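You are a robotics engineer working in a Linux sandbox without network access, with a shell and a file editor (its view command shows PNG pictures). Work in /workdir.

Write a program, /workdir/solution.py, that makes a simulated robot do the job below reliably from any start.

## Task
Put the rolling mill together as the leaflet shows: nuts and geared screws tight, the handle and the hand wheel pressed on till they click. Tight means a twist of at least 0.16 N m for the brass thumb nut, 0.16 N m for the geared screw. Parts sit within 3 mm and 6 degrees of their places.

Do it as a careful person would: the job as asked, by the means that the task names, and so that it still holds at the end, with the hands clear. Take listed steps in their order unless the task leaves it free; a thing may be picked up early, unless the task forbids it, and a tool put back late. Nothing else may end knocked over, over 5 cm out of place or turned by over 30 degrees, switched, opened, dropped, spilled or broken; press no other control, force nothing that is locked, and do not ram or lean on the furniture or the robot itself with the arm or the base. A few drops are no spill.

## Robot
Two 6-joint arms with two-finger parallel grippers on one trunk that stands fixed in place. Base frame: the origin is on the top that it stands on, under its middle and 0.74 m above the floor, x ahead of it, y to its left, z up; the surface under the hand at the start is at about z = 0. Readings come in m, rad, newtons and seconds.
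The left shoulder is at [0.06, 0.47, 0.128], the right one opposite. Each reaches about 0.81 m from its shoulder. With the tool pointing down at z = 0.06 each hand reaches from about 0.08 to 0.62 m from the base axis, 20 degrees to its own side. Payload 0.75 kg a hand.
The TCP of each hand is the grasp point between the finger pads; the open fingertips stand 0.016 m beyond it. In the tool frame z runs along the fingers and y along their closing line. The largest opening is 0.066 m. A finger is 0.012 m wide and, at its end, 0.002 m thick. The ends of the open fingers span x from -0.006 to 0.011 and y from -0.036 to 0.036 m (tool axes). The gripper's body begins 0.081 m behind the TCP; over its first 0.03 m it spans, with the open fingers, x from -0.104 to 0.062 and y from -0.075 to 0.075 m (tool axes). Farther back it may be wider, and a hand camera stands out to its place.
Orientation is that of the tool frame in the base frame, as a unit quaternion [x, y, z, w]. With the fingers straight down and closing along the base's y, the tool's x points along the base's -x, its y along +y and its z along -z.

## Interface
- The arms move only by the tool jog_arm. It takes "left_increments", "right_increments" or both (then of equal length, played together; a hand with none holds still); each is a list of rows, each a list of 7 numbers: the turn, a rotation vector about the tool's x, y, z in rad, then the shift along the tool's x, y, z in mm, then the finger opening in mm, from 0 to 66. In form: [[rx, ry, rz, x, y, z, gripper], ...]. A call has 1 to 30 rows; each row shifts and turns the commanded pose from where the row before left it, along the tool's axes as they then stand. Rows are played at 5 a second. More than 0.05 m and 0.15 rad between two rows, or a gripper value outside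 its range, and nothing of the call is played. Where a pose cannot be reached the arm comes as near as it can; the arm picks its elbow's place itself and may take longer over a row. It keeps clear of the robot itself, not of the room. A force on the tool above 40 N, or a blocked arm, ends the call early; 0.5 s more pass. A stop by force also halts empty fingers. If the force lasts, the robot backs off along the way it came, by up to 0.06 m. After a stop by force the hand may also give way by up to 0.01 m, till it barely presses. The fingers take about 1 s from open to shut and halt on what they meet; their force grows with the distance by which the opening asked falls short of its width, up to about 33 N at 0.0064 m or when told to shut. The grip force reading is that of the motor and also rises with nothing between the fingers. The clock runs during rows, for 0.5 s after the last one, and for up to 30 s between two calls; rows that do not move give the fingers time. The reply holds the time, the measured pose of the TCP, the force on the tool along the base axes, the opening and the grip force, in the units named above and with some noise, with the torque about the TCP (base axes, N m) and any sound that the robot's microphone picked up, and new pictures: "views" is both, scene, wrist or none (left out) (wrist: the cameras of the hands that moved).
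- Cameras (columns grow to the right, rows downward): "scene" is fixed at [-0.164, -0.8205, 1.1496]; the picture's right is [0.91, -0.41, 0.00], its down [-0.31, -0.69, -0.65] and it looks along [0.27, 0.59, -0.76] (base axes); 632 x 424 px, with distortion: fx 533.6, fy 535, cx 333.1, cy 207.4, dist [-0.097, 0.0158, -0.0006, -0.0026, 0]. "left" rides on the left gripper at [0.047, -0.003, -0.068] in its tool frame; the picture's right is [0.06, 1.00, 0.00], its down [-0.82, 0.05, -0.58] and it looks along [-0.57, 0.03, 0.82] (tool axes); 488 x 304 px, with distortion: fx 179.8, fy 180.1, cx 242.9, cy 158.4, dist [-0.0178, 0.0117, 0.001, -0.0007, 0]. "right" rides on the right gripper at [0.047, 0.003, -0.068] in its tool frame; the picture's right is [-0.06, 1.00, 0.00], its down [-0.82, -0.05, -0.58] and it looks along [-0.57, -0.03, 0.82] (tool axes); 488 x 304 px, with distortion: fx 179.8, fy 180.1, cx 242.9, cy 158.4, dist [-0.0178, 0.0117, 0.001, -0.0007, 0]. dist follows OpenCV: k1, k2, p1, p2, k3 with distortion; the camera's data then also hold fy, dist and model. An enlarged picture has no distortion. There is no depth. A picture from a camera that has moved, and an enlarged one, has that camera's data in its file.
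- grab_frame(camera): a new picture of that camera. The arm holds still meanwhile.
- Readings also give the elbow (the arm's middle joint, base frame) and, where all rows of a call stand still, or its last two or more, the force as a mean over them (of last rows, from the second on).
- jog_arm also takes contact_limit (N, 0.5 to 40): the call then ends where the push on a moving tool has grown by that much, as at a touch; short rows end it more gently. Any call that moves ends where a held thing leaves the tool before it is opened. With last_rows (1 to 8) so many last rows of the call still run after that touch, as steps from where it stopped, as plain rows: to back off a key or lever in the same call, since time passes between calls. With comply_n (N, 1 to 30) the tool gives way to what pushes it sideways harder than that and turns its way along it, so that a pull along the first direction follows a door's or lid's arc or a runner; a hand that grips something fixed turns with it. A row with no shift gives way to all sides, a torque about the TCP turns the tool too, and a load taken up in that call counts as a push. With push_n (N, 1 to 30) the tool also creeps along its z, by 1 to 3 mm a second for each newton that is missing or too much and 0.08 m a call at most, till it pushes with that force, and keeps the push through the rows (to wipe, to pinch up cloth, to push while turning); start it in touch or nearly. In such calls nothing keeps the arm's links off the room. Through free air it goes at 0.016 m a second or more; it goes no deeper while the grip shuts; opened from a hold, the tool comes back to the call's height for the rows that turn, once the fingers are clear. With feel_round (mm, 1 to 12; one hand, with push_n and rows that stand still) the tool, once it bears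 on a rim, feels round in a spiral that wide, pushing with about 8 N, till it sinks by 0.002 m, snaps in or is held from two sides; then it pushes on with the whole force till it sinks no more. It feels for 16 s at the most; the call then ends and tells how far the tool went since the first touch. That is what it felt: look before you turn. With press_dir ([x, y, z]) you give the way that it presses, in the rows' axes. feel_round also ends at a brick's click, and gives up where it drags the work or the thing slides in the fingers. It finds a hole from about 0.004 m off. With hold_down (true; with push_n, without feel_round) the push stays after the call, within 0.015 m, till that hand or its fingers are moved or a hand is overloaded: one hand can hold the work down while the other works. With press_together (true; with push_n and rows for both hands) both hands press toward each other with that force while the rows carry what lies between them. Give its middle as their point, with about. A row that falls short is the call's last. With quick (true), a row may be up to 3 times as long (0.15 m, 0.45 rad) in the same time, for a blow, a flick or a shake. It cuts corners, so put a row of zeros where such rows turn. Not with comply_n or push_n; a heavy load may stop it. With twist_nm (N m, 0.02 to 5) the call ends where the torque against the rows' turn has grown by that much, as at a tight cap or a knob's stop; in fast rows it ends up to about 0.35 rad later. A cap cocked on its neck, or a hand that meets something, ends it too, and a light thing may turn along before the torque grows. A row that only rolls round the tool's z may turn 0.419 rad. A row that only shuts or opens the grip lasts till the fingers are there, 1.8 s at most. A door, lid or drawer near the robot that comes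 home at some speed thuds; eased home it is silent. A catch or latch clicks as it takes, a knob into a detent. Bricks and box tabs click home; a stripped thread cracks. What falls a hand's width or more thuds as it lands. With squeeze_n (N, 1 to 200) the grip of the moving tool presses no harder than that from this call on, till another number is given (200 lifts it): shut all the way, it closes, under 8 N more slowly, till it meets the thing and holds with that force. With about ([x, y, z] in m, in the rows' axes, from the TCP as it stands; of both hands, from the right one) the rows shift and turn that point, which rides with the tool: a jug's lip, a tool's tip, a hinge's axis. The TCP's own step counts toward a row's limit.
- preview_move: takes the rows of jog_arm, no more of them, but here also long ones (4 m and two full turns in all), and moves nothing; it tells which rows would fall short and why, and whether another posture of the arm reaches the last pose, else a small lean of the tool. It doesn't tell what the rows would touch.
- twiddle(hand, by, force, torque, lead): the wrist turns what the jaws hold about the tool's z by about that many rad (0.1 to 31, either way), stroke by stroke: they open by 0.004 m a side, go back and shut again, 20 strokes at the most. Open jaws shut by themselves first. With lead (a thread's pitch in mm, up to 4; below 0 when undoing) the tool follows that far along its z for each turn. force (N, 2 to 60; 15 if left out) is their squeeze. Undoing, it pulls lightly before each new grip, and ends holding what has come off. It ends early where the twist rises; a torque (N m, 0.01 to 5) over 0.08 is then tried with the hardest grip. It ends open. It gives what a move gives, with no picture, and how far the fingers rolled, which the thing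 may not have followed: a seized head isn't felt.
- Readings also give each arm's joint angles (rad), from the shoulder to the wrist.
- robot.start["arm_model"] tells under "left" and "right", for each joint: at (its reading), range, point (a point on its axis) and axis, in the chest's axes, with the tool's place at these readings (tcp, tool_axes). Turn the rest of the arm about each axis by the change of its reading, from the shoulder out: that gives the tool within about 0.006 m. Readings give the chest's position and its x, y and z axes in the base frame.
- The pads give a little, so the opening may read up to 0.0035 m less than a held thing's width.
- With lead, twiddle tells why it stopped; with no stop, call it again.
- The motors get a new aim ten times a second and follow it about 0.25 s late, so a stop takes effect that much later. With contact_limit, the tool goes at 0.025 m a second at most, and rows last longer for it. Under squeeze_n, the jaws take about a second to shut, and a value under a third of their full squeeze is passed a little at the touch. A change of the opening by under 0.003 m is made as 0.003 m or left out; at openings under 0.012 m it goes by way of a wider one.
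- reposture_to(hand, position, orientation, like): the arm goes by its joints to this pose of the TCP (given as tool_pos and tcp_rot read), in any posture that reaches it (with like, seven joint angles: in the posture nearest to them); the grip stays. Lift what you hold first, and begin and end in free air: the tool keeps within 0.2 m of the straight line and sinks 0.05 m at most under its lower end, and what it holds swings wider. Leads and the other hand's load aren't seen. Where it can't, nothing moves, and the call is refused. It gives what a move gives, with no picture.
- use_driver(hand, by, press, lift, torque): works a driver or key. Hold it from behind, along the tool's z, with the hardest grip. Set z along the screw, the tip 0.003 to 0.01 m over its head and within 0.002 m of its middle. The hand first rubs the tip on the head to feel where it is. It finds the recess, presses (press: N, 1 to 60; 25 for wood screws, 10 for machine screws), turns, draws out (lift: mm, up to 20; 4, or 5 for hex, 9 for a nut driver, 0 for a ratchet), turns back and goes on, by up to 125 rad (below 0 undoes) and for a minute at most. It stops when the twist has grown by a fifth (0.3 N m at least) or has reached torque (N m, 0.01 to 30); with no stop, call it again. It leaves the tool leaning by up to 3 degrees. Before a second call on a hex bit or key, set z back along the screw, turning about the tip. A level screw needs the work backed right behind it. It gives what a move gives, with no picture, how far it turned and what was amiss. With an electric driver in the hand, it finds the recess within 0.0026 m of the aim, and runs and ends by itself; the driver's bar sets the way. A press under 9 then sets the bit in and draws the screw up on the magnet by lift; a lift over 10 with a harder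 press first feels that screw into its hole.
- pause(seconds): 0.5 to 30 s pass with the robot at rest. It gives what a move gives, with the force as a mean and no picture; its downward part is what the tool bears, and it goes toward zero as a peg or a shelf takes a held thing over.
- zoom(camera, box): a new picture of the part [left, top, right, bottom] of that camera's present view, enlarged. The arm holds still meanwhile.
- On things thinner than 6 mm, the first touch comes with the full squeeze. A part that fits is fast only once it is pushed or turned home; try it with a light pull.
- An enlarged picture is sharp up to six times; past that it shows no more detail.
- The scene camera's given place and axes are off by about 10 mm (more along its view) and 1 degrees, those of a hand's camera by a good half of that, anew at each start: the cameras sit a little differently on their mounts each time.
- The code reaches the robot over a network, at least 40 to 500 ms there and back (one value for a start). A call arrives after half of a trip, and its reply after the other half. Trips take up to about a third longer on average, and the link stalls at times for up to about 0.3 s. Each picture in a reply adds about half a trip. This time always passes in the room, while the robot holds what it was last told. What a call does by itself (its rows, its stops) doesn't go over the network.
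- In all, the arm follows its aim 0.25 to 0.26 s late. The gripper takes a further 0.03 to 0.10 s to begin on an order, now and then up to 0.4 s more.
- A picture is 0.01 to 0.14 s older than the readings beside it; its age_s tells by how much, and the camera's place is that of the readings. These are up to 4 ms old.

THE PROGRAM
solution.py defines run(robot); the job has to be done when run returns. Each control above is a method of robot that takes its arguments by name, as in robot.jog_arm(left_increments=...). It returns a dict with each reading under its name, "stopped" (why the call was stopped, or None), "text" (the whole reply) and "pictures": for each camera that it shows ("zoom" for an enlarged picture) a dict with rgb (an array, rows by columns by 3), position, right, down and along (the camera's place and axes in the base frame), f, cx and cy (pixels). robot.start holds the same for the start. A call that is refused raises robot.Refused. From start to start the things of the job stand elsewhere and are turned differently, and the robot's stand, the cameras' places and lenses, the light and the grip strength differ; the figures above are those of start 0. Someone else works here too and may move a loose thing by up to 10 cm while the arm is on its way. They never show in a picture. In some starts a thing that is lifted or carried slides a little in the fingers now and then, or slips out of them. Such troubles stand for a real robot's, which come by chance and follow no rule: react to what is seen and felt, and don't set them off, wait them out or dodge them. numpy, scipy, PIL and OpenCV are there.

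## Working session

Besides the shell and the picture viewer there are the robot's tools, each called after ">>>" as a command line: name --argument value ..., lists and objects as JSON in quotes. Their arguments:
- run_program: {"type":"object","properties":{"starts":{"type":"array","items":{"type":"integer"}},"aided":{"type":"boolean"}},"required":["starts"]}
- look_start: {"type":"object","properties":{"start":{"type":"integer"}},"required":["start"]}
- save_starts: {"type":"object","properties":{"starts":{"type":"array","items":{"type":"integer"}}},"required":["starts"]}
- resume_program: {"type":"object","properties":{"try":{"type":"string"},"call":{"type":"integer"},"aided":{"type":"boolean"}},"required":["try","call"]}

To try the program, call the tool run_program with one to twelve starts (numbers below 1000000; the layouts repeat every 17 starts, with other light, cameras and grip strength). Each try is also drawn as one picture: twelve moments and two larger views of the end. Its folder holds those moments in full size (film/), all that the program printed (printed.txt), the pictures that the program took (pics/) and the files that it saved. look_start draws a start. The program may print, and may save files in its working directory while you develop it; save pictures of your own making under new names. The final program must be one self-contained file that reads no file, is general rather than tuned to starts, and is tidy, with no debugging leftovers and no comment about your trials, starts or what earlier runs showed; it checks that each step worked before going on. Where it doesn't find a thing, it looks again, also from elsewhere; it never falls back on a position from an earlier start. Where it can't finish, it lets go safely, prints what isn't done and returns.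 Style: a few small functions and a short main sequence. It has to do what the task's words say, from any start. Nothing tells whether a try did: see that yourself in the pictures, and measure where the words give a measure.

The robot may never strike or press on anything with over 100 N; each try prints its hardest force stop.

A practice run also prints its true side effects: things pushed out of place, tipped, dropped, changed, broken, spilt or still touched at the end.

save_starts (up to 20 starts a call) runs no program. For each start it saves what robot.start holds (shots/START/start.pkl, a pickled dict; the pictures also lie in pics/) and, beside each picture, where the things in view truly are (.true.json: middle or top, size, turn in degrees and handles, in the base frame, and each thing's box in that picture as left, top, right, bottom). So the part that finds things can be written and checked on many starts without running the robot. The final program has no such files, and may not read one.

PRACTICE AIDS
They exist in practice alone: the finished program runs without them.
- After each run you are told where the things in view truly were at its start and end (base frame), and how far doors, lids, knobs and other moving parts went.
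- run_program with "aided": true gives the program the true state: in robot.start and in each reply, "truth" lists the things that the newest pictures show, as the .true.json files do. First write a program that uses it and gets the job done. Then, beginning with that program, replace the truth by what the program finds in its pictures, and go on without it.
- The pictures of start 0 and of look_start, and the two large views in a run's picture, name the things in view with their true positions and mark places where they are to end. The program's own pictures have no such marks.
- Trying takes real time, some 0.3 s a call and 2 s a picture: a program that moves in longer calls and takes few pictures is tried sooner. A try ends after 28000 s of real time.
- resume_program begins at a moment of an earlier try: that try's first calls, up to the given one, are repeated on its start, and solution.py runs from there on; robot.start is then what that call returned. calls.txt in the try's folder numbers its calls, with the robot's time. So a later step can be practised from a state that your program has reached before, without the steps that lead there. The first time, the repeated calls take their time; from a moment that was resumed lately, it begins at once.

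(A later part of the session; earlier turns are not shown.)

```bash
cd /workdir/dev; cat plan.py harness.py x3.py
```

```text
# ---------------------------------------------------------------- taking and putting

def identify(cell, arm, thing):
    """Make sure from close by what a part is and how it lies; whether it is as it was believed to be."""
    view, old = cell.picture(arm, [thing], 22), Thing(thing.kind, thing.pose)
    kinds = (SHORT, TALL) if thing.kind in (SHORT, TALL) else (thing.kind,)
    found = recognise(view, kinds, thing, cell.near(thing.middle, thing), cell.boards)
    say('  identify', thing.kind.name, found and (found.kind.name, round(found.share, 2), found.middle - thing.middle, round(angle(found.pose[:3, 2], Z))))
    if not found or found.share < 0.45:
        raise Mishap(f'the {thing.kind.name} is not there')
    thing.kind, thing.sure = found.kind, True
    thing.pose = unspun(found.kind, nearest(found.pose @ symmetries(found.kind), old.pose), old.pose)
    return thing.kind is old.kind and angle_between(thing.pose, old.pose) < 6 and np.linalg.norm(thing.middle - old.middle) < 8


def reach_for(cell, carry):
    """Bring the open fingers round the part, looking at it on the way; whether it lies as the plan took it to."""
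    arm, thing, hold = carry.arm, carry.source.thing, carry.grasp.tool
    arm.opening, thing.pose = carry.take[2], carry.take[1] @ inv(hold)
    cell.travel(arm, arm.eased(thing.pose @ hold @ shift(z=-65)))
    if not (thing.sure or identify(cell, arm, thing)):
        return False
    arm.go(arm.eased(thing.pose @ hold @ shift(z=-25)), within=3)
    if not cell.see_part(arm, thing, [thing.pose]):
        raise Mishap(f'the {thing.kind.name} is not where it was')
    arm.go(thing.pose @ hold, within=1.3, tries=3, pace=10)
    say('  at part', round(thing.share, 2), dif(thing.pose @ hold, arm.tool), arm.force)
    if arm.off(thing.pose @ hold) > 4:
        raise Mishap(f'the hand does not get to the {thing.kind.name}')
    if carry.grasp.grazes:
        arm.push(2, -Z, 5)
        say('  grazed', dif(thing.pose @ hold, arm.tool), arm.force)
    return True


def lift(cell, carry):
    """Shut the fingers on the part and lift it."""
    arm, thing, grip = carry.arm, carry.source.thing, inv(carry.arm.tool) @ carry.source.thing.pose
    arm.grip(0.0, rest=2, squeeze_n=200)
    say('  gripped', round(arm.width, 2), 'of', carry.grasp.width, 'force', arm.reply[arm.name + '_finger_force'])
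    if abs(arm.width - carry.grasp.width + 0.5) > 3:
        raise Mishap(f'the fingers missed the {thing.kind.name}')
    thing.grip, thing.sure = shift(y=-apply(grip @ carry.grasp.tool, (2.5, 0, 13))[1]) @ grip, False
    arm.held, arm.hold = thing, arm.width
    if arm.go(pose(carry.source.way * max(40, carry.source.heights[-1])) @ arm.tool, tries=1, pace=15, contact_limit=25):
        let_go(arm, carry.take[2])
        raise Mishap(f'the {thing.kind.name} is stuck')
    before = thing.grip
    seen = cell.see_load(arm)
    say('  in hand', seen, round(thing.share, 2), round(arm.width, 2), dif(before, thing.grip))


def let_go(arm, opening):
    thing, arm.held = arm.held, None
    thing.pose, thing.grip = arm.tool @ thing.grip, None
    arm.grip(opening, rest=2)


def set_down(cell, arm, where, opening):
    """Stand the held part on the table in this pose."""
    thing = arm.held
    cell.travel(arm, arm.eased(shift(z=45) @ where @ inv(thing.grip)))
    cell.see_load(arm)
    arm.go(shift(z=8) @ where @ inv(thing.grip), pace=15)
    for _ in range(2):
        if (arm.tool @ thing.grip)[2, 3] > where[2, 3] + 1.5:
            arm.go(shift(z=-3) @ where @ inv(thing.grip), tries=1, pace=4, touching=True)
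    say('  set down', dif(where, arm.tool @ thing.grip), arm.force)
    let_go(arm, opening)
    thing.pose = where
    arm.go(arm.eased(arm.tool @ shift(z=-55)), tries=1, pace=20)


def lay_aside(cell, arm):
    """Lay the held part on a free spot, whichever way up it is held."""
    thing, turns = arm.held, np.array([spin(Z, turn) for turn in range(0, 360, 30)])
    tools = []
    for spot, T in itertools.product(free_spots(cell, thing), turns @ pose(turn=arm.tool[:3, :3])):
        low = min(apply(T @ thing.grip, thing.kind.shape.skin)[:, 2].min(), apply(T, hand_shape(round(arm.width)).skin)[:, 2].min() - 3)
        tools.append(shift(*spot, -low) @ T)
    tools.sort(key=lambda T: float(arm.effort(T)))
    tool = next((T for T in tools if cell.room(shift(z=10) @ T, min(arm.width + 16, OPEN)) > 8), tools[0])
    set_down(cell, arm, tool @ thing.grip, arm.width + 16)


class Fitting:
    """A held part on its way into its seat."""

    def __init__(self, cell, carry, step):
        self.cell, self.arm, self.thing, self.step = cell, carry.arm, carry.arm.held, step
        self.seat = step.seat @ inv(carry.target.pose) @ carry.put[1] @ inv(carry.grasp.tool)

    @property
    def way(self):
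        return self.cell.frame.pose[:3, :3] @ self.step.way

    @property
    def offset(self):
        """From the seat to the part, in the frame's axes."""
        return (inv(self.cell.frame.pose) @ self.arm.tool @ self.thing.grip)[:3, 3] - self.seat[:3, 3]

    @property
    def height(self):
        return self.offset @ self.step.way

    @property
    def aside(self):
        return np.linalg.norm(np.cross(self.offset, self.step.way))

    def aim(self, height):
        return self.step.at(self.cell, self.seat, height) @ inv(self.thing.grip)

    def approach(self):
        over = 160 - apply(self.seat, self.thing.kind.shape.skin)[:, 2].min() if self.step.way is Z else 0
        self.cell.travel(self.arm, self.arm.eased(self.aim(max(over, self.step.entry + 25))))
        if over > self.step.entry + 40:
            self.look()

    def look(self):
        f0, g0 = self.cell.frame.pose, self.thing.grip
        ok = self.cell.see_mill(self.arm), self.cell.see_load(self.arm)
        say('  look', ok, 'mill', round(self.cell.frame.share, 2), dif(f0, self.cell.frame.pose), 'load', round(self.thing.share, 2), dif(g0, self.thing.grip), self.offset)

    def line_up(self):
        """Hold the part just before its first narrow place, as exactly as the camera and the joints allow."""
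        self.arm.go(self.aim(self.step.entry + 12), within=3, pace=15)
        self.look()
        for _ in range(4):
            self.arm.go(self.aim(min(self.height - 2, self.step.entry + 3) if self.aside < 2.5 else self.height), tries=1, pace=3, touching=self.height < self.step.entry + 1)
            say('  near', self.offset, angle_between(self.aim(0), self.arm.tool).round(2))
            if self.aside < 1.8 and self.height < self.step.entry + 5.5:
                break

    def sink(self, height, enough, pace):
        """Move in to this height, feeling for the way if the part stops short of `enough`; whether it got there."""
        for _ in range(2):
            before = self.height
            if before > enough:
                self.arm.go(self.aim(height), tries=1, pace=pace, touching=True, contact_limit=16)
                say('  sink', self.offset, 'to', height, self.arm.force)
            if self.height > before - 6:
                break
        if self.height > enough:
            self.arm.push(6, -self.way, feel_round=3)
            say('  felt', self.offset, self.arm.force)
        return self.height <= enough

    def draw_out(self):
        """Go back to before the first narrow place; whether the part came along."""
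        self.arm.go(pose(self.way * (self.step.entry + 9 - self.height)) @ self.arm.tool, tries=2, pace=6, contact_limit=14)
        say('  drawn out', self.offset, self.arm.force)
        return self.height > self.step.entry


def insert(cell, carry, step):
    """Bring the held part into its seat and let it go there; gives the seat, turned as the part is."""
    fitting, arm, release = Fitting(cell, carry, step), carry.arm, carry.put[3]
    fitting.approach()
    for _ in range(4):
        fitting.line_up()
        past = max(step.entry - 7, release - 1.5)
        if fitting.sink(past, step.entry - 3.5, 3) and fitting.sink(release - 1.5, release + 2.5, 7) or not fitting.draw_out():
            break
    else:
        raise Mishap(f'the {step.kind.name} does not go in')
    if step.kind is WHEEL:
        press_home(arm, -fitting.way)
        say('  wheel at', fitting.offset)
    let_go(arm, carry.put[2])
    arm.go(arm.eased(pose(fitting.way * (step.entry + 8 - release)) @ arm.tool), tries=1, pace=15)
    return fitting.seat


def inspect(cell, arm, step, thing, seat, rest):
    """Look whether a part stands in its seat at the height `rest`. It is left with the pose in which it was seen."""
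    thing.pose = step.at(cell, seat, rest)
    cell.view_from_best(arm, thing)
    cell.see_mill(arm)
    heights = [rest] + [h for h in {*np.arange(0, 21, 5.0), step.entry} if abs(h - rest) > 2 and h <= step.entry]
    if not cell.see_part(arm, thing, [step.at(cell, seat, h) for h in heights], (1.2, 1.2, 2.5)):
        raise Mishap(f'the {step.kind.name} is not in the mill')
    aimed = step.at(cell, seat, rest)
    offset = cell.frame.pose[:3, :3].T @ (thing.middle - Thing(thing.kind, aimed).middle)
    say('  inspect', round(thing.share, 2), offset, angle_between(aimed, thing.pose).round(1))
    return np.linalg.norm(offset) < 2.8 and angle_between(aimed, thing.pose) < 5


# ---------------------------------------------------------------- screwing and pressing home

THREADS = {NUT: (1.25, 21.6, 3.5, 15), SCREW: (1.5, 49, 41, 8)}  # lead, width of the head, height of the fingertips, light squeeze
STROKE, TIGHT = 5.3, 0.27


def press_home(arm, way):
    """Press harder and harder till it clicks."""
    for force in (12, 16, 20, 24, 28, 32):
        if not arm.clicked:
            arm.push(force, way, 8)
            say('  pressed', force, arm.tool[:3, 3], arm.force, arm.clicked)


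def come_over(cell, step, thing, tip, opening, roll):
    """Bring a hand upright over a part in the mill, with its last joint at `roll`, and look at the part from there.
    Gives the arm and the pose, in the part's axes, in which the fingertips are at the height `tip`."""
    upright = shift(*thing.pose[:3, 3] + Z * (tip + 16)) @ DOWN
    arm = min(cell.arms, key=lambda each: backward(upright, each.side)[1])
    upright = upright @ spin(Z, np.degrees(arm.side * arm.joints(upright)[5] + roll))
    arm.opening, hold = opening, inv(pose(thing.pose[:3, 3])) @ upright
    cell.travel(arm, arm.eased(shift(z=40) @ upright))
    arm.go(arm.eased(shift(z=22) @ upright), within=3)
    before = thing.pose
    if not cell.see_part(arm, thing, [thing.pose], (3, 3, 1.5)):
        raise Mishap(f'the {step.kind.name} is not where it was')
    say('  over', arm.name, round(thing.share, 2), dif(before, thing.pose))
    return arm, pose(thing.pose[:3, 3]) @ hold


def tighten(cell, step, thing):
    """Run a nut or a screw down in long strokes with a light grip, then pull it tight with a firm one."""
    lead, width, tip, squeeze = THREADS[step.kind]
    arm, start = come_over(cell, step, thing, tip, width + 12, -STROKE / 2)
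    sunk = 0.0
    for _ in range(14):
        arm.go(shift(z=-min(sunk, step.rest - 0.5)) @ start, within=1.2, tries=3, pace=6)
        say('  stroke from', dif(start, arm.tool))
        arm.grip(0.0, squeeze_n=squeeze)
        w, q = arm.width, arm.q[5]
        stopped = arm.roll(STROKE, 0.41, twist_nm=0.1)
        turned = abs(arm.q[5] - q)
        say('  rolled', round(turned, 2), 'w', round(w, 1), round(arm.width, 1), 'twist', round(arm.twist, 3), arm.tool[:3, 3] - start[:3, 3], arm.force)
        arm.grip(width + 12)
        arm.roll(-turned, 0.41)
        sunk += lead * turned / 2 / np.pi
        if SPECIAL(cell, arm, step, thing, stopped, start): break
    arm.go(arm.eased(shift(z=30) @ arm.tool), tries=1)
    return arm


def press_handle(cell, step, thing):
    """Press the handle home with the tips of the shut fingers."""
    arm, touch = come_over(cell, step, thing, 25.5, 40, 0)
    arm.grip(0.0, squeeze_n=200)
    arm.go(touch @ shift(-4, 0, -3), pace=6, tries=3, within=1.5, touching=True)
    arm.clicked = False
    press_home(arm, -Z)
    arm.go(arm.eased(shift(z=30) @ arm.tool), tries=1)
    arm.opening = 40
    return arm


# ---------------------------------------------------------------- the job

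def recover(cell, arm, thing):
    """After a mishap with a part: get the hand free and forget where the part was. Gives the point to look near."""
    if arm.held and arm.width > arm.hold - 4:
        lay_aside(cell, arm)
    else:
        if arm.held:
            thing.pose, thing.grip, arm.held = arm.tool @ thing.grip, None, None
        arm.grip(max(arm.opening, arm.width + 12), squeeze_n=200)
        arm.go(arm.eased(shift(z=min(60, max(0, 260 - arm.tool[2, 3]))) @ arm.tool), tries=1)
    cell.things.remove(thing)
    return thing.middle


def install(cell, step):
    """Carry out a step of the leaflet; whether it is done."""
    lost = stuck = None
    for _ in range(10):
        if not stuck and (lost is not None or not any(thing.kind is step.kind for thing in cell.loose())):
            search(cell, step.kind, lost)
        things, lost = [thing for thing in cell.loose() if thing.kind is step.kind], None
        if not things or sum(arm.bumps for arm in cell.arms) > 6:
            say('none known'); return False
        thing = stuck or min(things, key=lambda each: (not each.sure, np.linalg.norm(each.middle - apply(cell.frame.pose, step.seat[:3, 3]))))
        source, target = step.place(cell, thing, thing.pose) if stuck else Place(cell, thing, thing.pose), step.place(cell, thing)
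        carry, stuck = plan(source, target), None
        if not carry:
            say('no plan'); return False
        arm = carry.arm
        say('PLAN', thing.kind.name, thing.middle.round(), carry.arm.name, round(carry.cost, 1), 'w', carry.grasp.width, 'tilt', round(angle(carry.take[1][:3, 2], -Z)), round(angle(carry.put[1][:3, 2], -Z)), 'drop', round(carry.put[3], 1), 'direct' if carry.target is target else carry.target.pose[:3, 3])
        try:
            if not reach_for(cell, carry):
                continue
            lift(cell, carry)
            if carry.target is not target:
                set_down(cell, arm, carry.put[1] @ inv(carry.grasp.tool), carry.put[2])
                continue
            arm.clicked = False
            seat = insert(cell, carry, step)
            if not inspect(cell, arm, step, thing, seat, step.rest):
                stuck, thing.sure = thing, True
                continue
            if step.rest:
                arm = (press_handle if step.kind is HANDLE else tighten)(cell, step, thing)
                inspect(cell, arm, step, thing, seat, 0)
            thing.seat = seat
            cell.place_mill(cell.frame.pose)
            cell.rebuild_mill()
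            return True
        except Mishap as mishap:
            say('MISHAP', mishap, arm.tool[:3, 3].round())
            lost = recover(cell, arm, thing)
    return False


import pickle, time, os, re, glob
np.set_printoptions(precision=2, suppress=True, linewidth=200)
OUT = open('out.txt', 'w', buffering=1)
CALLS, SIM, VIEWS = [0], [0.0], [0]
def say(*a): print(f'[{CALLS[0]} {SIM[0]:.0f}s v{VIEWS[0]}]', *a, file=OUT)
def dif(A, B):
    s = step_of(inv(A) @ B); return np.r_[s[:3], np.degrees(s[3:])].round(1)
START = int((re.findall(r'start(\d+)', os.getcwd()) or [os.environ.get('START', 0)])[0])
JOGS = open('jogs.pkl', 'wb')
class Proxy:
    def __init__(s, robot): s.robot, s.start, s.Refused = robot, robot.start, robot.Refused
    def __getattr__(s, name):
        def call(**k):
            r = getattr(s.robot, name)(**k); CALLS[0] += 1
            SIM[0] = r.get('time', SIM[0])
            if name != 'zoom': pickle.dump((CALLS[0], name, k, {a: b for a, b in r.items() if a not in ('pictures', 'truth')}), JOGS); JOGS.flush()
            if r.get('stopped') or name not in ('jog_arm', 'zoom') or 'push_n' in k or 'sound' in r:
                say('   >', name, ' '.join(l for l in r['text'].split('\n') if not re.match(r'(time|left_|right_|chest|(left|right) joints allow)', l))[:420])
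            return r
        return call
os.makedirs('views', exist_ok=True)
LAST = []
def flush_view():
    for v, n in LAST:
        im = (255 * (v.rgb / 255) ** 0.7).astype(np.uint8); im = cv2.resize(im, None, fx=1.5, fy=1.5, interpolation=cv2.INTER_CUBIC)
        for k, (name, shape, seen, share, others) in enumerate(v.drawn):
            P, _ = v.edges(shape, seen, others, 500)
            for u in v.project(apply(seen, P)): cv2.circle(im, tuple(int(round(((a + .5) * 1.5 - .5) * 16)) for a in u), 13, (0, 255, 0), -1, cv2.LINE_AA, 4)
            cv2.putText(im, f'{n} {name} {share:.2f}', (4, 16 + 16 * k), 0, .5, (255, 0, 255), 1, cv2.LINE_AA)
        if not v.drawn: cv2.putText(im, f'{n}', (4, 16), 0, .5, (255, 0, 255), 1, cv2.LINE_AA)
        cv2.imwrite(f'views/{n:03d}.jpg', im[..., ::-1])
        pickle.dump(dict(png=cv2.imencode('.png', v.rgb)[1], f=v.f, cx=v.centre[0], cy=v.centre[1], q=v.q, errors=v.errors, side=v.arm.side, width=v.width,
                         drawn=[(d[0], d[2], d[3]) for d in v.drawn], world=v.world), open(f'views/{n:03d}.pkl', 'wb'))
    LAST.clear()
CELL = []
def world_of(cell): return [(t.kind.name, t.pose, t.seat, t.grip) for t in cell.things]
_zoom = Arm.zoom
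def _logzoom(self, box):
    flush_view(); v = _zoom(self, box); VIEWS[0] += 1
    v.drawn, v.errors, v.world = [], self.errors.copy(), world_of(CELL[0]) if CELL else None
    LAST.append((v, VIEWS[0])); return v
Arm.zoom = _logzoom
_track = track
def track(view, kind, seen, covariance, others, reach):
    r = _track(view, kind, seen, covariance, others, reach)
    view.drawn.append((kind.name, kind.look, r[0], r[2], others)); return r
_recognise = recognise
def recognise(view, kinds, middle, hiding, *a, **k):
    t = _recognise(view, kinds, middle, hiding, *a, **k); view.drawn.clear()
    if t: view.drawn.append(('? ' + t.kind.name, t.kind.look, inv(view.camera) @ t.pose, t.share, view.blockers(hiding)))
    return t
KK = {k.name: k for k in PARTS + (FRAME, LEAFLET, ROLLER_BOARD, PARTS_BOARD, ROBOT, UNSEEN, WALL)}
def checkpoint(cell, name):
    pickle.dump(dict(calls=CALLS[0], state=cell.calibration.state, cov=cell.calibration.covariance, world=world_of(cell),
                     arms=[(a.slack, a.opening, a.parked, a.held and cell.things.index(a.held)) for a in cell.arms]), open(f'cp_{name}.pkl', 'wb'))
    say('checkpoint', name)
def restore(robot, path=None, fresh=False):
    path = path and sorted(glob.glob(f'/workdir/runs/{path[0]}_start{START}/cp_{path[1]}.pkl'))[-1]
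    cell = Cell(Proxy(robot)); CELL.append(cell); cal = cell.calibration
    if path:
        c = pickle.load(open(path, 'rb')); CALLS[0] = 0 if fresh else c['calls']; cell.things = []
        for name, T, seat, grip in c['world']:
            cell.things.append(Thing(KK[name], T)); cell.things[-1].seat, cell.things[-1].grip = seat, grip
        for a, (slack, opening, parked, held) in zip(cell.arms, c['arms']): a.slack, a.opening, a.parked, a.held = slack, opening, parked, held and cell.things[held]
        for a in cell.arms:
            a.hold = a.width
            if fresh: a.slack, a.parked, a.opening = np.zeros(6), False, OPEN
        if cell.things[1].kind is not WALL: cell.things.insert(1, Thing(WALL, shift(y=590 if START in (4, 8) else 640)))
        cell.place_wall(cell.things[1].pose[1, 3])
    else:
        start_up(cell); checkpoint(cell, 'start'); return cell
    cal.state, cal.covariance = c['state'], c['cov']
    for a in cell.arms: a.errors = cal.state[cal.block(a)]
    cell.frame = [t for t in cell.things if t.kind is FRAME][0]; cell.boards = [t for t in cell.things if t.kind in (ROLLER_BOARD, PARTS_BOARD)]
    cell.rebuild_mill()
    return cell


def work(cell, which):
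    try:
        for k in which:
            t = time.process_time()
            if not install(cell, STEPS[k]): say('FAILED', k); break
            checkpoint(cell, k); say('cpu', round(time.process_time() - t, 1))
    except Exception as e:
        import traceback; say(traceback.format_exc()[-900:])
        say('MISHAP', e); checkpoint(cell, 'mishap'); cell.arms[0].zoom([0, 0, 488, 304]); cell.arms[1].zoom([0, 0, 488, 304])
    finally:
        flush_view()


def SPECIAL(cell, arm, step, thing, stopped, start):
    tool = arm.tool
    thing.pose = shift(z=-0.8) @ thing.pose
    cell.see_part(arm, thing, [thing.pose], (1.5, 1.5, 2))
    say('     at', round(thing.share, 2), (inv(cell.frame.pose) @ thing.pose)[:3, 3] - step.seat[:3, 3], 'in tool', (inv(arm.tool) @ thing.pose)[:3, 3])
    if not stopped: return False
    arm.grip(0.0, squeeze_n=200); q = arm.q[5]; log = [(0, round(arm.twist, 3))]
    limit = 1.5 if STEPS.index(step) in BREAK else 0.3
    for k in range(60):
        arm.roll(0.03 if arm.twist > 0.08 else 0.08, 0.1); log.append((round(abs(arm.q[5] - q), 3), round(float(arm.twist), 2)))
        if abs(arm.twist) > limit or arm.reply.get('heard'): break
    say('  TORQUE', log, arm.reply.get('heard'))
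    done = abs(arm.twist) > 0.2 or k < 59 or limit > 1
    arm.grip(THREADS[step.kind][1] + 12); arm.roll(-abs(arm.q[5] - q), 0.41)
    return done
BREAK = {0: [14], 7: [16]}.get(START, [])
def run(robot):
    if START in (0, 7, 9):
        work(restore(robot, ('017', 'start'), True), {0: [10, 11, 12, 13, 14], 7: [10, 15, 16], 9: [10, 17, 18]}[START])
    else:
        cell = restore(robot)
        for turn in (1, 2): say('overview', turn); overview(cell, turn)
        flush_view()
```

View /workdir/start0/pics/000_scene.png

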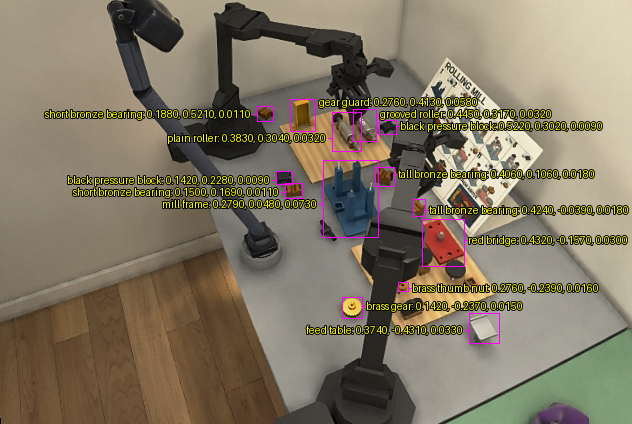

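```bash
cd /workdir/dev; cat lib.py t9.py t10.py t12.py tp2.py dry.py mock.py o.sh sv.py ed.py; ls ../runs | tail -30; ls /workdir /workdir/pics | head -80
```

```text
import pickle, sys, json, time, os
sys.path.insert(0,'/workdir/dev')
exec(open('/workdir/dev/devlib.py').read())
for _f in ('kinem','parts','kinds','arm','calib','survey','sight','grasp','world','steps','start','plan'):
    if os.path.exists(f'/workdir/dev/{_f}.py'): exec(compile(open(f'/workdir/dev/{_f}.py').read(),_f+'.py','exec'))
class FakeRobot:
    def __init__(s,n=0): s.start=pickle.load(open(f'/workdir/shots/{n}/start.pkl','rb'))
import glob
def rundir(n): return sorted(glob.glob(f'/workdir/runs/01[01]_start{n}' if n<15 else f'/workdir/runs/012_start{n}'))[-1]
def load(n,tags=None,d=None):
    d=d or rundir(n); L=pickle.load(open(d+'/log.pkl','rb')); st=pickle.load(open(d+'/extra.pkl','rb'))['state']
    out=[]
    for e in L:
        if tags and e['tag'] not in tags: continue
        er=st[:12] if e['side']==1 else st[12:24]
        a=Arm.__new__(Arm); a.side=e['side']; a.errors=er; a.q=e['q']; a.width=e['width']
        v=View(e['pic'],a); v.side=e['side']; v.tag=e['tag']; v.fingers=v.blockers([])[0]; out.append(v)
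    return out,shift(*st[24:26])@spin(Z,np.degrees(st[26]))
def ortho(v,x,y,z,k=2,T=np.eye(4),grid=20):
    gx,gy=np.meshgrid(np.arange(x[0],x[1],1/k),np.arange(y[0],y[1],1/k),indexing='ij')
    u=v.project(apply(inv(v.camera)@T,np.dstack([gx,gy,np.full_like(gx,z)]))).astype(np.float32)
    im=cv2.remap(v.rgb,u[...,0],u[...,1],cv2.INTER_CUBIC)
    if grid:
        for a in range(int(np.ceil(x[0]/grid))*grid,int(x[1]),grid):
            cv2.putText(im,str(a),(0,int((a-x[0])*k)+4),0,.35,(255,0,255),1)
            for b in range(int(np.ceil(y[0]/grid))*grid,int(y[1]),grid): cv2.circle(im,(int((b-y[0])*k),int((a-x[0])*k)),1,(255,0,255),-1)
        for b in range(int(np.ceil(y[0]/grid))*grid,int(y[1]),grid): cv2.putText(im,str(b),(int((b-y[0])*k)-12,9),0,.33,(255,0,255),1)
    return im
def truth(n):
    seen={}
    for f in glob.glob(f'/workdir/shots/{n}/pics/*.true.json'):
        for t in json.load(open(f))['things']: seen[t['name'],tuple(t['centre'])]=t
    return list(seen.values())
KK={k.name:k for k in PARTS+(FRAME,LEAFLET,ROLLER_BOARD,PARTS_BOARD,ROBOT,WALL,UNSEEN)}
def loadview(run,n):
    d=glob.glob(f'/workdir/runs/*{run.replace("_","_start")}')[0]; e=pickle.load(open(f'{d}/views/{n:03d}.pkl','rb'))
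    a=Arm.__new__(Arm); a.side=e['side']; a.errors=e['errors']; a.q=e['q']; a.width=e['width']; a.held=None
    v=View(dict(rgb=cv2.imdecode(e['png'],1),f=e['f'],cx=e['cx'],cy=e['cy']),a); v.drawn=e['drawn']; v.things=[]
    for name,T,seat,grip in e['world'] or []:
        v.things.append(Thing(KK[name],T)); v.things[-1].seat,v.things[-1].grip=seat,grip
    return v
def cell_from(path,n=0):
    c=pickle.load(open(path,'rb')); cell=Cell(FakeRobot(n)); cell.things=[]; cal=cell.calibration
    for name,T,seat,grip in c['world']:
        cell.things.append(Thing(KK[name],T)); cell.things[-1].seat,cell.things[-1].grip=seat,grip
    cal.state,cal.covariance=c['state'],c['cov']
    if cell.things[1].kind is not WALL: cell.things.insert(1, Thing(WALL, shift(y=590 if n in (4, 8) else 640)))
    cell.place_wall(cell.things[1].pose[1, 3])
    for a in cell.arms: a.errors=cal.state[cal.block(a)]
    cell.frame=[t for t in cell.things if t.kind is FRAME][0]; cell.boards=[t for t in cell.things if t.kind in (ROLLER_BOARD,PARTS_BOARD)]
    cell.rebuild_mill(); return cell
def say(*a): print(*a)
def dif(A, B):
    s = step_of(inv(A) @ B); return np.r_[s[:3], np.degrees(s[3:])].round(1)
"""t9.py start[:turn] ...: detector on saved overviews -> /tmp/det/<start>_<turn>.pkl"""
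from lib import *
os.makedirs('/tmp/det',exist_ok=True)
NM={'short bronze bearing':'short bearing','tall bronze bearing':'tall bearing','black pressure block':'pressure block','red bridge':'bridge','mill washer':'washer','brass thumb nut':'thumb nut'}
def run_of(n): return next(r for r in ('021','020') if glob.glob(f'/workdir/runs/{r}_start{n}/views/051.pkl') and os.path.exists(f'/workdir/runs/{r}_start{n}/cp_start.pkl'))
def views_of(n,turn): return [loadview(f'{run_of(n)}_{n}',k) for k in range(16+12*turn,28+12*turn)]
def cell_of(n): return cell_from(f'/workdir/runs/{run_of(n)}_start{n}/cp_start.pkl',n)
if __name__=='__main__':
  for a in sys.argv[1:]:
    n=int(a.split(':')[0])
    for turn in [int(a.split(':')[1])] if ':' in a else range(3):
        c=cell_of(n); V=views_of(n,turn); t=time.time(); known=[x for x in c.things if x.kind not in PARTS]
        found=find_parts(V,[k for k in PARTS for _ in range(k.count)],known,c.boards)
        pickle.dump([(f.kind.name,f.pose,f.share,f.evidence) for f in found],open(f'/tmp/det/{n}_{turn}.pkl','wb')); print(n,turn,round(time.time()-t),len(found),flush=True)
"""compare the detections of the turns with each other and with the truth"""
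from t9 import *
for n in map(int,sys.argv[1:]):
    D=[]
    for turn in range(3):
        for name,T,share,ev in pickle.load(open(f'/tmp/det/{n}_{turn}.pkl','rb')): D.append((turn,name,Thing(KK[name],T).middle,angle(T[:3,2],Z),share))
    D+=[(3,NM.get(t['name'],t['name']),1000*np.array(t['centre']),t['tilt'],1) for t in truth(n) if t['name']!='mill frame']
    G=[]
    for d in D:
        g=next((g for g in G if np.linalg.norm(g[0][2]-d[2])<16),None)
        G.append([d]) if g is None else g.append(d)
    print('start',n)
    for g in G:
        tl=[min(d[3],180-d[3]) if KK[d[1]].flips else d[3] for d in g]
        if len({d[0] for d in g if d[0]<3})<3 or len({d[1] for d in g})>1 or np.ptp(tl)>9 or min(d[4] for d in g)<.5:
            print('  ',g[0][2].round().astype(int),' | '.join(f"{'012T'[d[0]]} {d[1][:9]} t{d[3]:.0f} {d[4]:.2f}" for d in g))
from t9 import *
def stats(self, kind, seen, others):
    shape, pixels = kind.shape, self.project(apply(seen, kind.shape.skin))
    if not self.shows(apply(seen, shape.ball[0]), -20): return None
    pixels = pixels.min(0) + np.ptp(pixels, axis=0) * ((np.indices((24, 24)).reshape(2, -1).T + 0.5) / 16 - 0.25)
    rays = unit(np.c_[(pixels - self.centre) / self.f, np.ones(len(pixels))])
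    keep = self.shows(2000 * rays); inside = shape.hides(apply(inv(seen), 2000 * rays), inv(seen)[:3, 3])
    for other, where in others:
        before = rays * (np.linalg.norm(apply(seen, shape.ball[0])) - shape.ball[1] / 2)
        keep &= ~other.hides(apply(inv(where), before), inv(where)[:3, 3])
    if (keep&inside).sum() < 20 or (keep&~inside).sum()<20: return None
    f=lambda m: np.log(self.rgb[tuple(pixels[m].astype(int).T[::-1])] + 10.0).T
    r,g,b=f(keep&inside); R,G,B=f(keep&~inside); al=np.log(self.rgb[::4,::4].reshape(-1,3)+10.); grey=np.percentile(al[:,0]-al[:,2],20)
    return [np.percentile(r-b,60),np.percentile(r-b,60)-np.median(R-B),np.percentile(r-b,25),np.percentile(r-b,25)-grey,np.median(g)-np.median(G),np.percentile(g,35)-np.median(al[:,1]),np.median(r-g),np.median(r),grey]
S={}
rng=np.random.default_rng(0)
for n in (1,2,3,5,6,8,10,11,12):
    c=cell_of(n); V=sum([views_of(n,t) for t in range(3)],[]); tall=[t for t in c.things if t.kind in (FRAME,LEAFLET,ROBOT,WALL)]
    D=[[ (name,T,Thing(KK[name],T).middle) for name,T,s,e in pickle.load(open(f'/tmp/det/{n}_{t}.pkl','rb'))] for t in range(3)]
    good=[d for d in D[0] if any(e[0]==d[0] and np.linalg.norm(e[2]-d[2])<6 for e in D[1]+D[2])]
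    for name,T,m in good:
        k=KK[name]
        for v in V:
            s=stats(v,k,inv(v.camera)@T,v.blockers(tall))
            if s: S.setdefault(name,[]).append(s)
    for k in (BLACK,SHORT,NUT):
        for _ in range(25):
            p=np.array([rng.uniform(80,550),rng.uniform(-500,500),0])
            if min(np.linalg.norm((t.middle-p)[:2])-t.kind.shape.ball[1] for t in c.things if t.kind in PARTS+(FRAME,))<25: continue
            for v in V:
                s=stats(v,k,inv(v.camera)@shift(*p),v.blockers(tall))
                if s: S.setdefault('ghost '+k.name,[]).append(s)
print(' '*22,'warm60 | rel warm60 | warm25 | warm25-grey | rel light | light | red | r | grey')
for k,v in S.items(): print(f'{k[:18]:18s}{len(v):4d}',' |'.join(' '.join(f'{x:5.2f}' for x in np.percentile(col,(3,50,97))) for col in np.array(v).T))
from lib import *
def plans(c,which=range(20),W=0):
    for i in which:
        s=STEPS[i]; t=time.time(); th=[x for x in c.loose() if x.kind is s.kind]
        if not th: print('  missing',s.kind.name); continue
        th=min(th,key=lambda e:np.linalg.norm(e.middle-apply(c.frame.pose,s.seat[:3,3]))); txt=f'  {i} {s.kind.name:15s} {th.middle.round()}'; worst=0
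        for k in range(3):
            tg=s.place(c,th); p=plan(Place(c,th,th.pose),tg)
            if not p: txt+=' NONE'; worst=99; break
            txt+=f' | {p.arm.name[0]} c{p.cost:.1f} w{p.grasp.width:.0f} tilt {angle(p.take[1][:3,2],-Z):.0f}/{angle(p.put[1][:3,2],-Z):.0f} open {p.take[2]:.0f}/{p.put[2]:.0f} drop {p.put[3]:.0f}'
            worst+=p.cost
            if p.target is tg: break
            th.pose=p.target.pose; txt+=f' to {th.middle.round()}'
        if worst>W or k: print(txt,f'{time.time()-t:.1f}s')
        th.seat=s.seat; c.place_mill(c.frame.pose)
if __name__=='__main__':
  for n in map(int,sys.argv[1:]):
    c=cell_from(sorted(glob.glob(f'/workdir/runs/*_start{n}/cp_start.pkl'))[-1],n); print('start',n,c.frame.pose[:2,3]); plans(c,W=float(os.environ.get('W',2.5)))
"""dry.py START [words]: mock run from the saved survey world (no startup)."""
import sys,os,pickle,glob,numpy as np
os.makedirs('/tmp/dry',exist_ok=True); os.chdir('/tmp/dry'); n=os.environ['START']=sys.argv[1]
sys.path.insert(0,'/workdir/dev'); from mock import Mock
G={}; exec(compile(open('/workdir/solution.py').read(),'solution.py','exec'),G)
G['Arm'].softness=lambda s,q:np.zeros((2,6))
_t=G['_track']; G['_track']=lambda v,k,seen,*a:(lambda r:(seen,r[1],0.8))(_t(v,k,seen,*a))
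def rec(view,kinds,b,*a,**k):
    t=G['Thing'](b.kind,b.pose); t.share=.8; return t
G['_recognise']=rec
_p=G['lift']
def lift(cell,carry): M.width=carry.grasp.width; return _p(cell,carry)
G['lift']=lift
W=[G['Thing'](G['KK'][a],b) for a,b,_ in pickle.load(open(f'/workdir/dev/world{n}.pkl','rb'))]
def find_frame(cell): cell.calibration.begin(W[0].pose); return cell.arms[0]
G['find_frame']=find_frame; G['find_fixtures']=lambda *a:(W[1:4],640.); _fp=G['find_parts']
G['find_parts']=lambda *a:W[4:]
M=Mock(G,int(n))
try: G['run'](M)
finally: print('\n'.join(l[:200] for l in open('out.txt').read().split('\n') if any(w in l for w in sys.argv[2:] or ['PLAN','FAIL','MISHAP','no plan'])))
"""Kinematic stand-in for the robot, to catch plain programming errors."""
import pickle, numpy as np
class Mock:
    Refused=RuntimeError
    def __init__(s,G,n=0):
        s.G=G; s.start=pickle.load(open(f'/workdir/shots/{n}/start.pkl','rb')); s.r=dict(s.start); s.calls=0
    def jog_arm(s,**k):
        G=s.G; s.calls+=1; r=dict(s.r); r['stopped']=None; r['text']=''
        for name,side in (('left',1),('right',-1)):
            rows=k.get(name+'_increments')
            if not rows: continue
            assert len(rows)<=30
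            T=G['pose'](1000*np.array(r[name+'_tool_pos']),G['Rotation'].from_quat(r[name+'_tcp_rot']).as_matrix())
            for w in rows:
                assert np.linalg.norm(w[3:6])<=50 and (np.linalg.norm(w[:3])<=.15 or np.linalg.norm(w[:2])+np.linalg.norm(w[3:6])==0 and abs(w[2])<.419) and 0<=w[6]<=66,w
                T=T@G['nudge'](np.r_[w[3:6],w[:3]])
            q=G['backward'](T,side)[0]
            r[name+'_tool_pos']=T[:3,3]/1000; r[name+'_tcp_rot']=G['Rotation'].from_matrix(T[:3,:3]).as_quat()
            r[name+'_joint angles']=np.insert(q,2,0); r[name+'_grip_width']=(w[6] or getattr(s,'width',0))/1000
        s.r=r; return r
    def zoom(s,camera,box):
        k=488/(box[2]-box[0]); rgb=np.random.randint(100,110,(308,488,3)).astype(np.uint8); rgb[140:160,230:260]=(20,40,120)
        return dict(pictures=dict(zoom=dict(rgb=rgb,f=180*k,cx=(243-box[0])*k,cy=(158-box[1])*k)))
#!/bin/bash
# o.sh run_start 'from pattern' [lines] [width]
sed -n "/$2/,\$p" /workdir/runs/*${1/_/_start}/out.txt | sed -E 's/np.float64//g; s/ +/ /g; s/\[ /[/g' | cut -c1-${4:-260} | head -${3:-60}
"""sv.py RUNDIR cols scale n n n-m ... -> pics/m.png"""
import sys,cv2,glob
sys.path.insert(0,'/workdir/dev'); from showlog import sheet
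ims=[];d=None
for a in sys.argv[3:]:
    if '_' in a: d=glob.glob(f'/workdir/runs/*{a.replace("_","_start")}')[0]; continue
    r=[int(x) for x in a.split('-')]
    ims+=[im[...,::-1] for n in range(r[0],r[-1]+1) if (im:=cv2.imread(f'{d}/views/{n:03d}.jpg')) is not None]
sheet(ims,'/workdir/pics/m.png',int(sys.argv[1]),float(sys.argv[2]))
def sub(f,a,b):
    s=open(f).read(); assert s.count(a)==1,(f,a,s.count(a)); open(f,'w').write(s.replace(a,b))
013_start7
014_start0
015_start0
016_start0
016_start4
016_start7
017_start0
017_start4
017_start7
017_start9
018_start0
018_start4
018_start7
018_start9
019_start0
019_start4
019_start7
019_start9
020_start0
020_start1
020_start10
020_start11
020_start12
020_start2
020_start3
020_start5
020_start6
020_start7
020_start8
020_start9
/workdir:
dev
montage.py
pics
runs
shots
solution.py
start0

/workdir/pics:
black.png
gear.png
grooved.png
guard.png
leaf.png
m.png
m0.png
m1.png
m2.png
m3.png
nut.png
plain.png
screw.png
short.png
sv0.png
sv1.png
sv10.png
sv11.png
sv12.png
sv13.png
sv14.png
sv2.png
sv3.png
sv4.png
sv5.png
sv6.png
sv7.png
sv8.png
sv9.png
table.png
tall.png
washer.png
wheel.png
```

```bash
cd /workdir/dev; grep -n -E "TORQUE|rolled|stroke from|over|inspect" ../runs/020_start0/out.txt | sed -E 's/np.float64//g; s/ +/ /g; s/\[ /[/g' | cut -c1-420 | sed -n 1,50p
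```

```text
15:[25 45s v9] inspect 0.83 [-0.73 0.53 0.35] 0.3
28:[47 92s v16] inspect 0.72 [-0.05 -0.97 -1.09] 1.3
41:[68 135s v23] inspect 0.74 [0.33 -0.46 -0.49] 2.2
53:[91 185s v30] inspect 0.69 [0.86 0.1 -3.39] 0.8
62:[110 214s v36] inspect 0.72 [0.79 -0.02 -3.4 ] 0.4
71:[130 245s v42] inspect 0.73 [-0.05 -0.74 -1.04] 1.1
72:[133 255s v43] over left 0.7 [-0.6 -1.4 0.6 0.8 -0.2 -0. ]
73:[134 258s v43] stroke from [0.4 -0.1 1.8 -0.2 -0.1 0.1]
74:[136 263s v43] rolled 5.29 w 21.6 21.2 twist -0.0 [1.4 -0.1 -4.26] [1.2 -1.2 -0.1]
76:[142 273s v44] stroke from [-0.5 -0.3 1.6 -0.2 -0.3 -0.1]
77:[144 279s v44] rolled 5.29 w 22.3 22.3 twist -0.009 [0.22 0.65 0.1 ] [2.1 -4.4 0.5]
79:[150 288s v45] stroke from [-0.2 -0.1 2.9 -0.2 -0.1 -0.1]
80:[152 294s v45] rolled 5.3 w 22.0 22.0 twist 0.02 [0.59 0.35 -2.02] [1.8 -3.8 -0.1]
82:[157 302s v46] stroke from [0.4 -0.4 4.2 -0. 0.1 -0.4]
83:[159 307s v46] rolled 5.29 w 21.6 21.2 twist 0.04 [0.7 0.02 -5.67] [0.2 -1.6 3.7]
85:[163 314s v47] stroke from [0.5 -0.1 3.1 0.3 0. -0.4]
86:[165 320s v47] rolled 5.29 w 22.3 22.3 twist 0.019 [0.87 0.29 -3.49] [2.4 -4.3 0. ]
88:[171 329s v48] stroke from [-0.4 1.2 5.5 -0.1 -0.2 0.1]
89:[173 334s v48] rolled 5.29 w 21.6 21.2 twist -0.002 [0.81 0.39 -5.99] [3.3 -5.2 -4.2]
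91:[179 344s v49] stroke from [2.7 -1.3 4.3 0.2 0.6 -0.3]
92:[181 350s v49] rolled 5.29 w 20.9 20.9 twist 0.025 [4.2 -1.91 -4.46] [2.1 -7. -3. ]
94:[187 361s v50] stroke from [1. 0. 6.9 -0. 0.1 -0.3]
96:[189 364s v50] rolled 1.63 w 22.0 19.8 twist -0.138 [-6.57 1.51 -7.12] [0.5 -0.5 3.5]
98:[210 388s v51] TORQUE [(0, (-0.012)), ((0.049), 0.21), ((0.071), 0.23), ((0.1), 0.25), ((0.128), 0.26), ((0.164), 0.19), ((0.195), 0.2), ((0.228), 0.17), ((0.266), 0.12), ((0.292), 0.12), ((0.332), 0.1), ((0.364), 0.05), ((0.436), 0.12), ((0.465), 0.12), ((0.486), 0.24), ((0.514), 0.24), ((0.538), 0.28), ((0.558), 0.31)] None
100:[216 396s v53] inspect 0.69 [0.01 -0.8 0.23] 3.8
116:[241 447s v60] inspect 0.71 [1.28 -0.28 -0.59] 3.4
117:[245 458s v61] over left 0.61 [-0.5 -0.9 0.5 -0.9 0.7 0. ]
118:[248 464s v61] stroke from [0.4 0. -0.1 -0. -0.2 0. ]
119:[250 469s v61] rolled 5.3 w 21.2 21.2 twist 0.01 [-0.84 -0.16 -0.83] [-1.8 0.7 1.9]
121:[256 479s v62] stroke from [0.4 -1.3 1.3 0.3 -0. -0. ]
122:[258 486s v62] rolled 5.3 w 21.6 21.2 twist 0.02 [-0.59 -0.35 -3.21] [-5.3 7.5 -0.7]
124:[264 496s v63] stroke from [-0.5 0.5 2.2 -0.1 -0.1 -0. ]
125:[266 501s v63] rolled 5.3 w 22.3 21.6 twist -0.008 [-0.68 -0.48 -3.01] [-1.6 4.1 0. ]
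127:[272 511s v64] stroke from [-0.4 0.3 3.5 0.1 0.1 -0.2]
128:[274 516s v64] rolled 5.3 w 22.3 22.3 twist -0.001 [-1.01 0.04 -4.77] [1.3 -2.3 3.5]
130:[278 524s v65] stroke from [-0. 0.3 5.5 -0. -0.2 -0.5]
131:[280 529s v65] rolled 5.29 w 21.2 21.2 twist -0.011 [-0.64 -0.26 -6.64] [-0.4 -0.2 3.7]
133:[286 539s v66] stroke from [0.5 0.8 2.3 0.1 -0.1 0. ]
134:[288 544s v66] rolled 5.3 w 22.0 21.2 twist 0.03 [0.01 -0.6 -3.94] [0.8 -2.8 8.3]
136:[294 554s v67] stroke from [0.1 0. 6.6 -0. -0.1 -0. ]
137:[296 559s v67] rolled 5.3 w 22.3 21.2 twist 0.03 [-1.12 0.1 -7.12] [-1.7 1. 3.3]
139:[302 570s v68] stroke from [0.3 -0.7 7.2 -0. -0.3 0.2]
141:[304 574s v68] rolled 1.74 w 22.0 21.2 twist -0.06 [-3.37 0.23 -7.95] [0.5 0.1 0.2]
143:[368 644s v69] TORQUE [(0, (0.017)), ((0.055), 0.17), ((0.087), 0.13), ((0.115), 0.18), ((0.141), 0.22), ((0.164), 0.23), ((0.196), 0.22), ((0.224), 0.26), ((0.251), 0.27), ((0.275), 0.28), ((0.307), 0.35), ((0.337), 0.33), ((0.37), 0.32), ((0.402), 0.27), ((0.437), 0.23), ((0.464), 0.23), ((0.497), 0.24), ((0.535), 0.16), ((0.559), 0.21), ((0.598), 0.18), ((0.631), 0.13), ((0.662), 0.12), ((0.695), 0.1), ((0.73)
145:[374 653s v71] inspect 0.6 [0.76 -0.87 0.51] 2.2
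```

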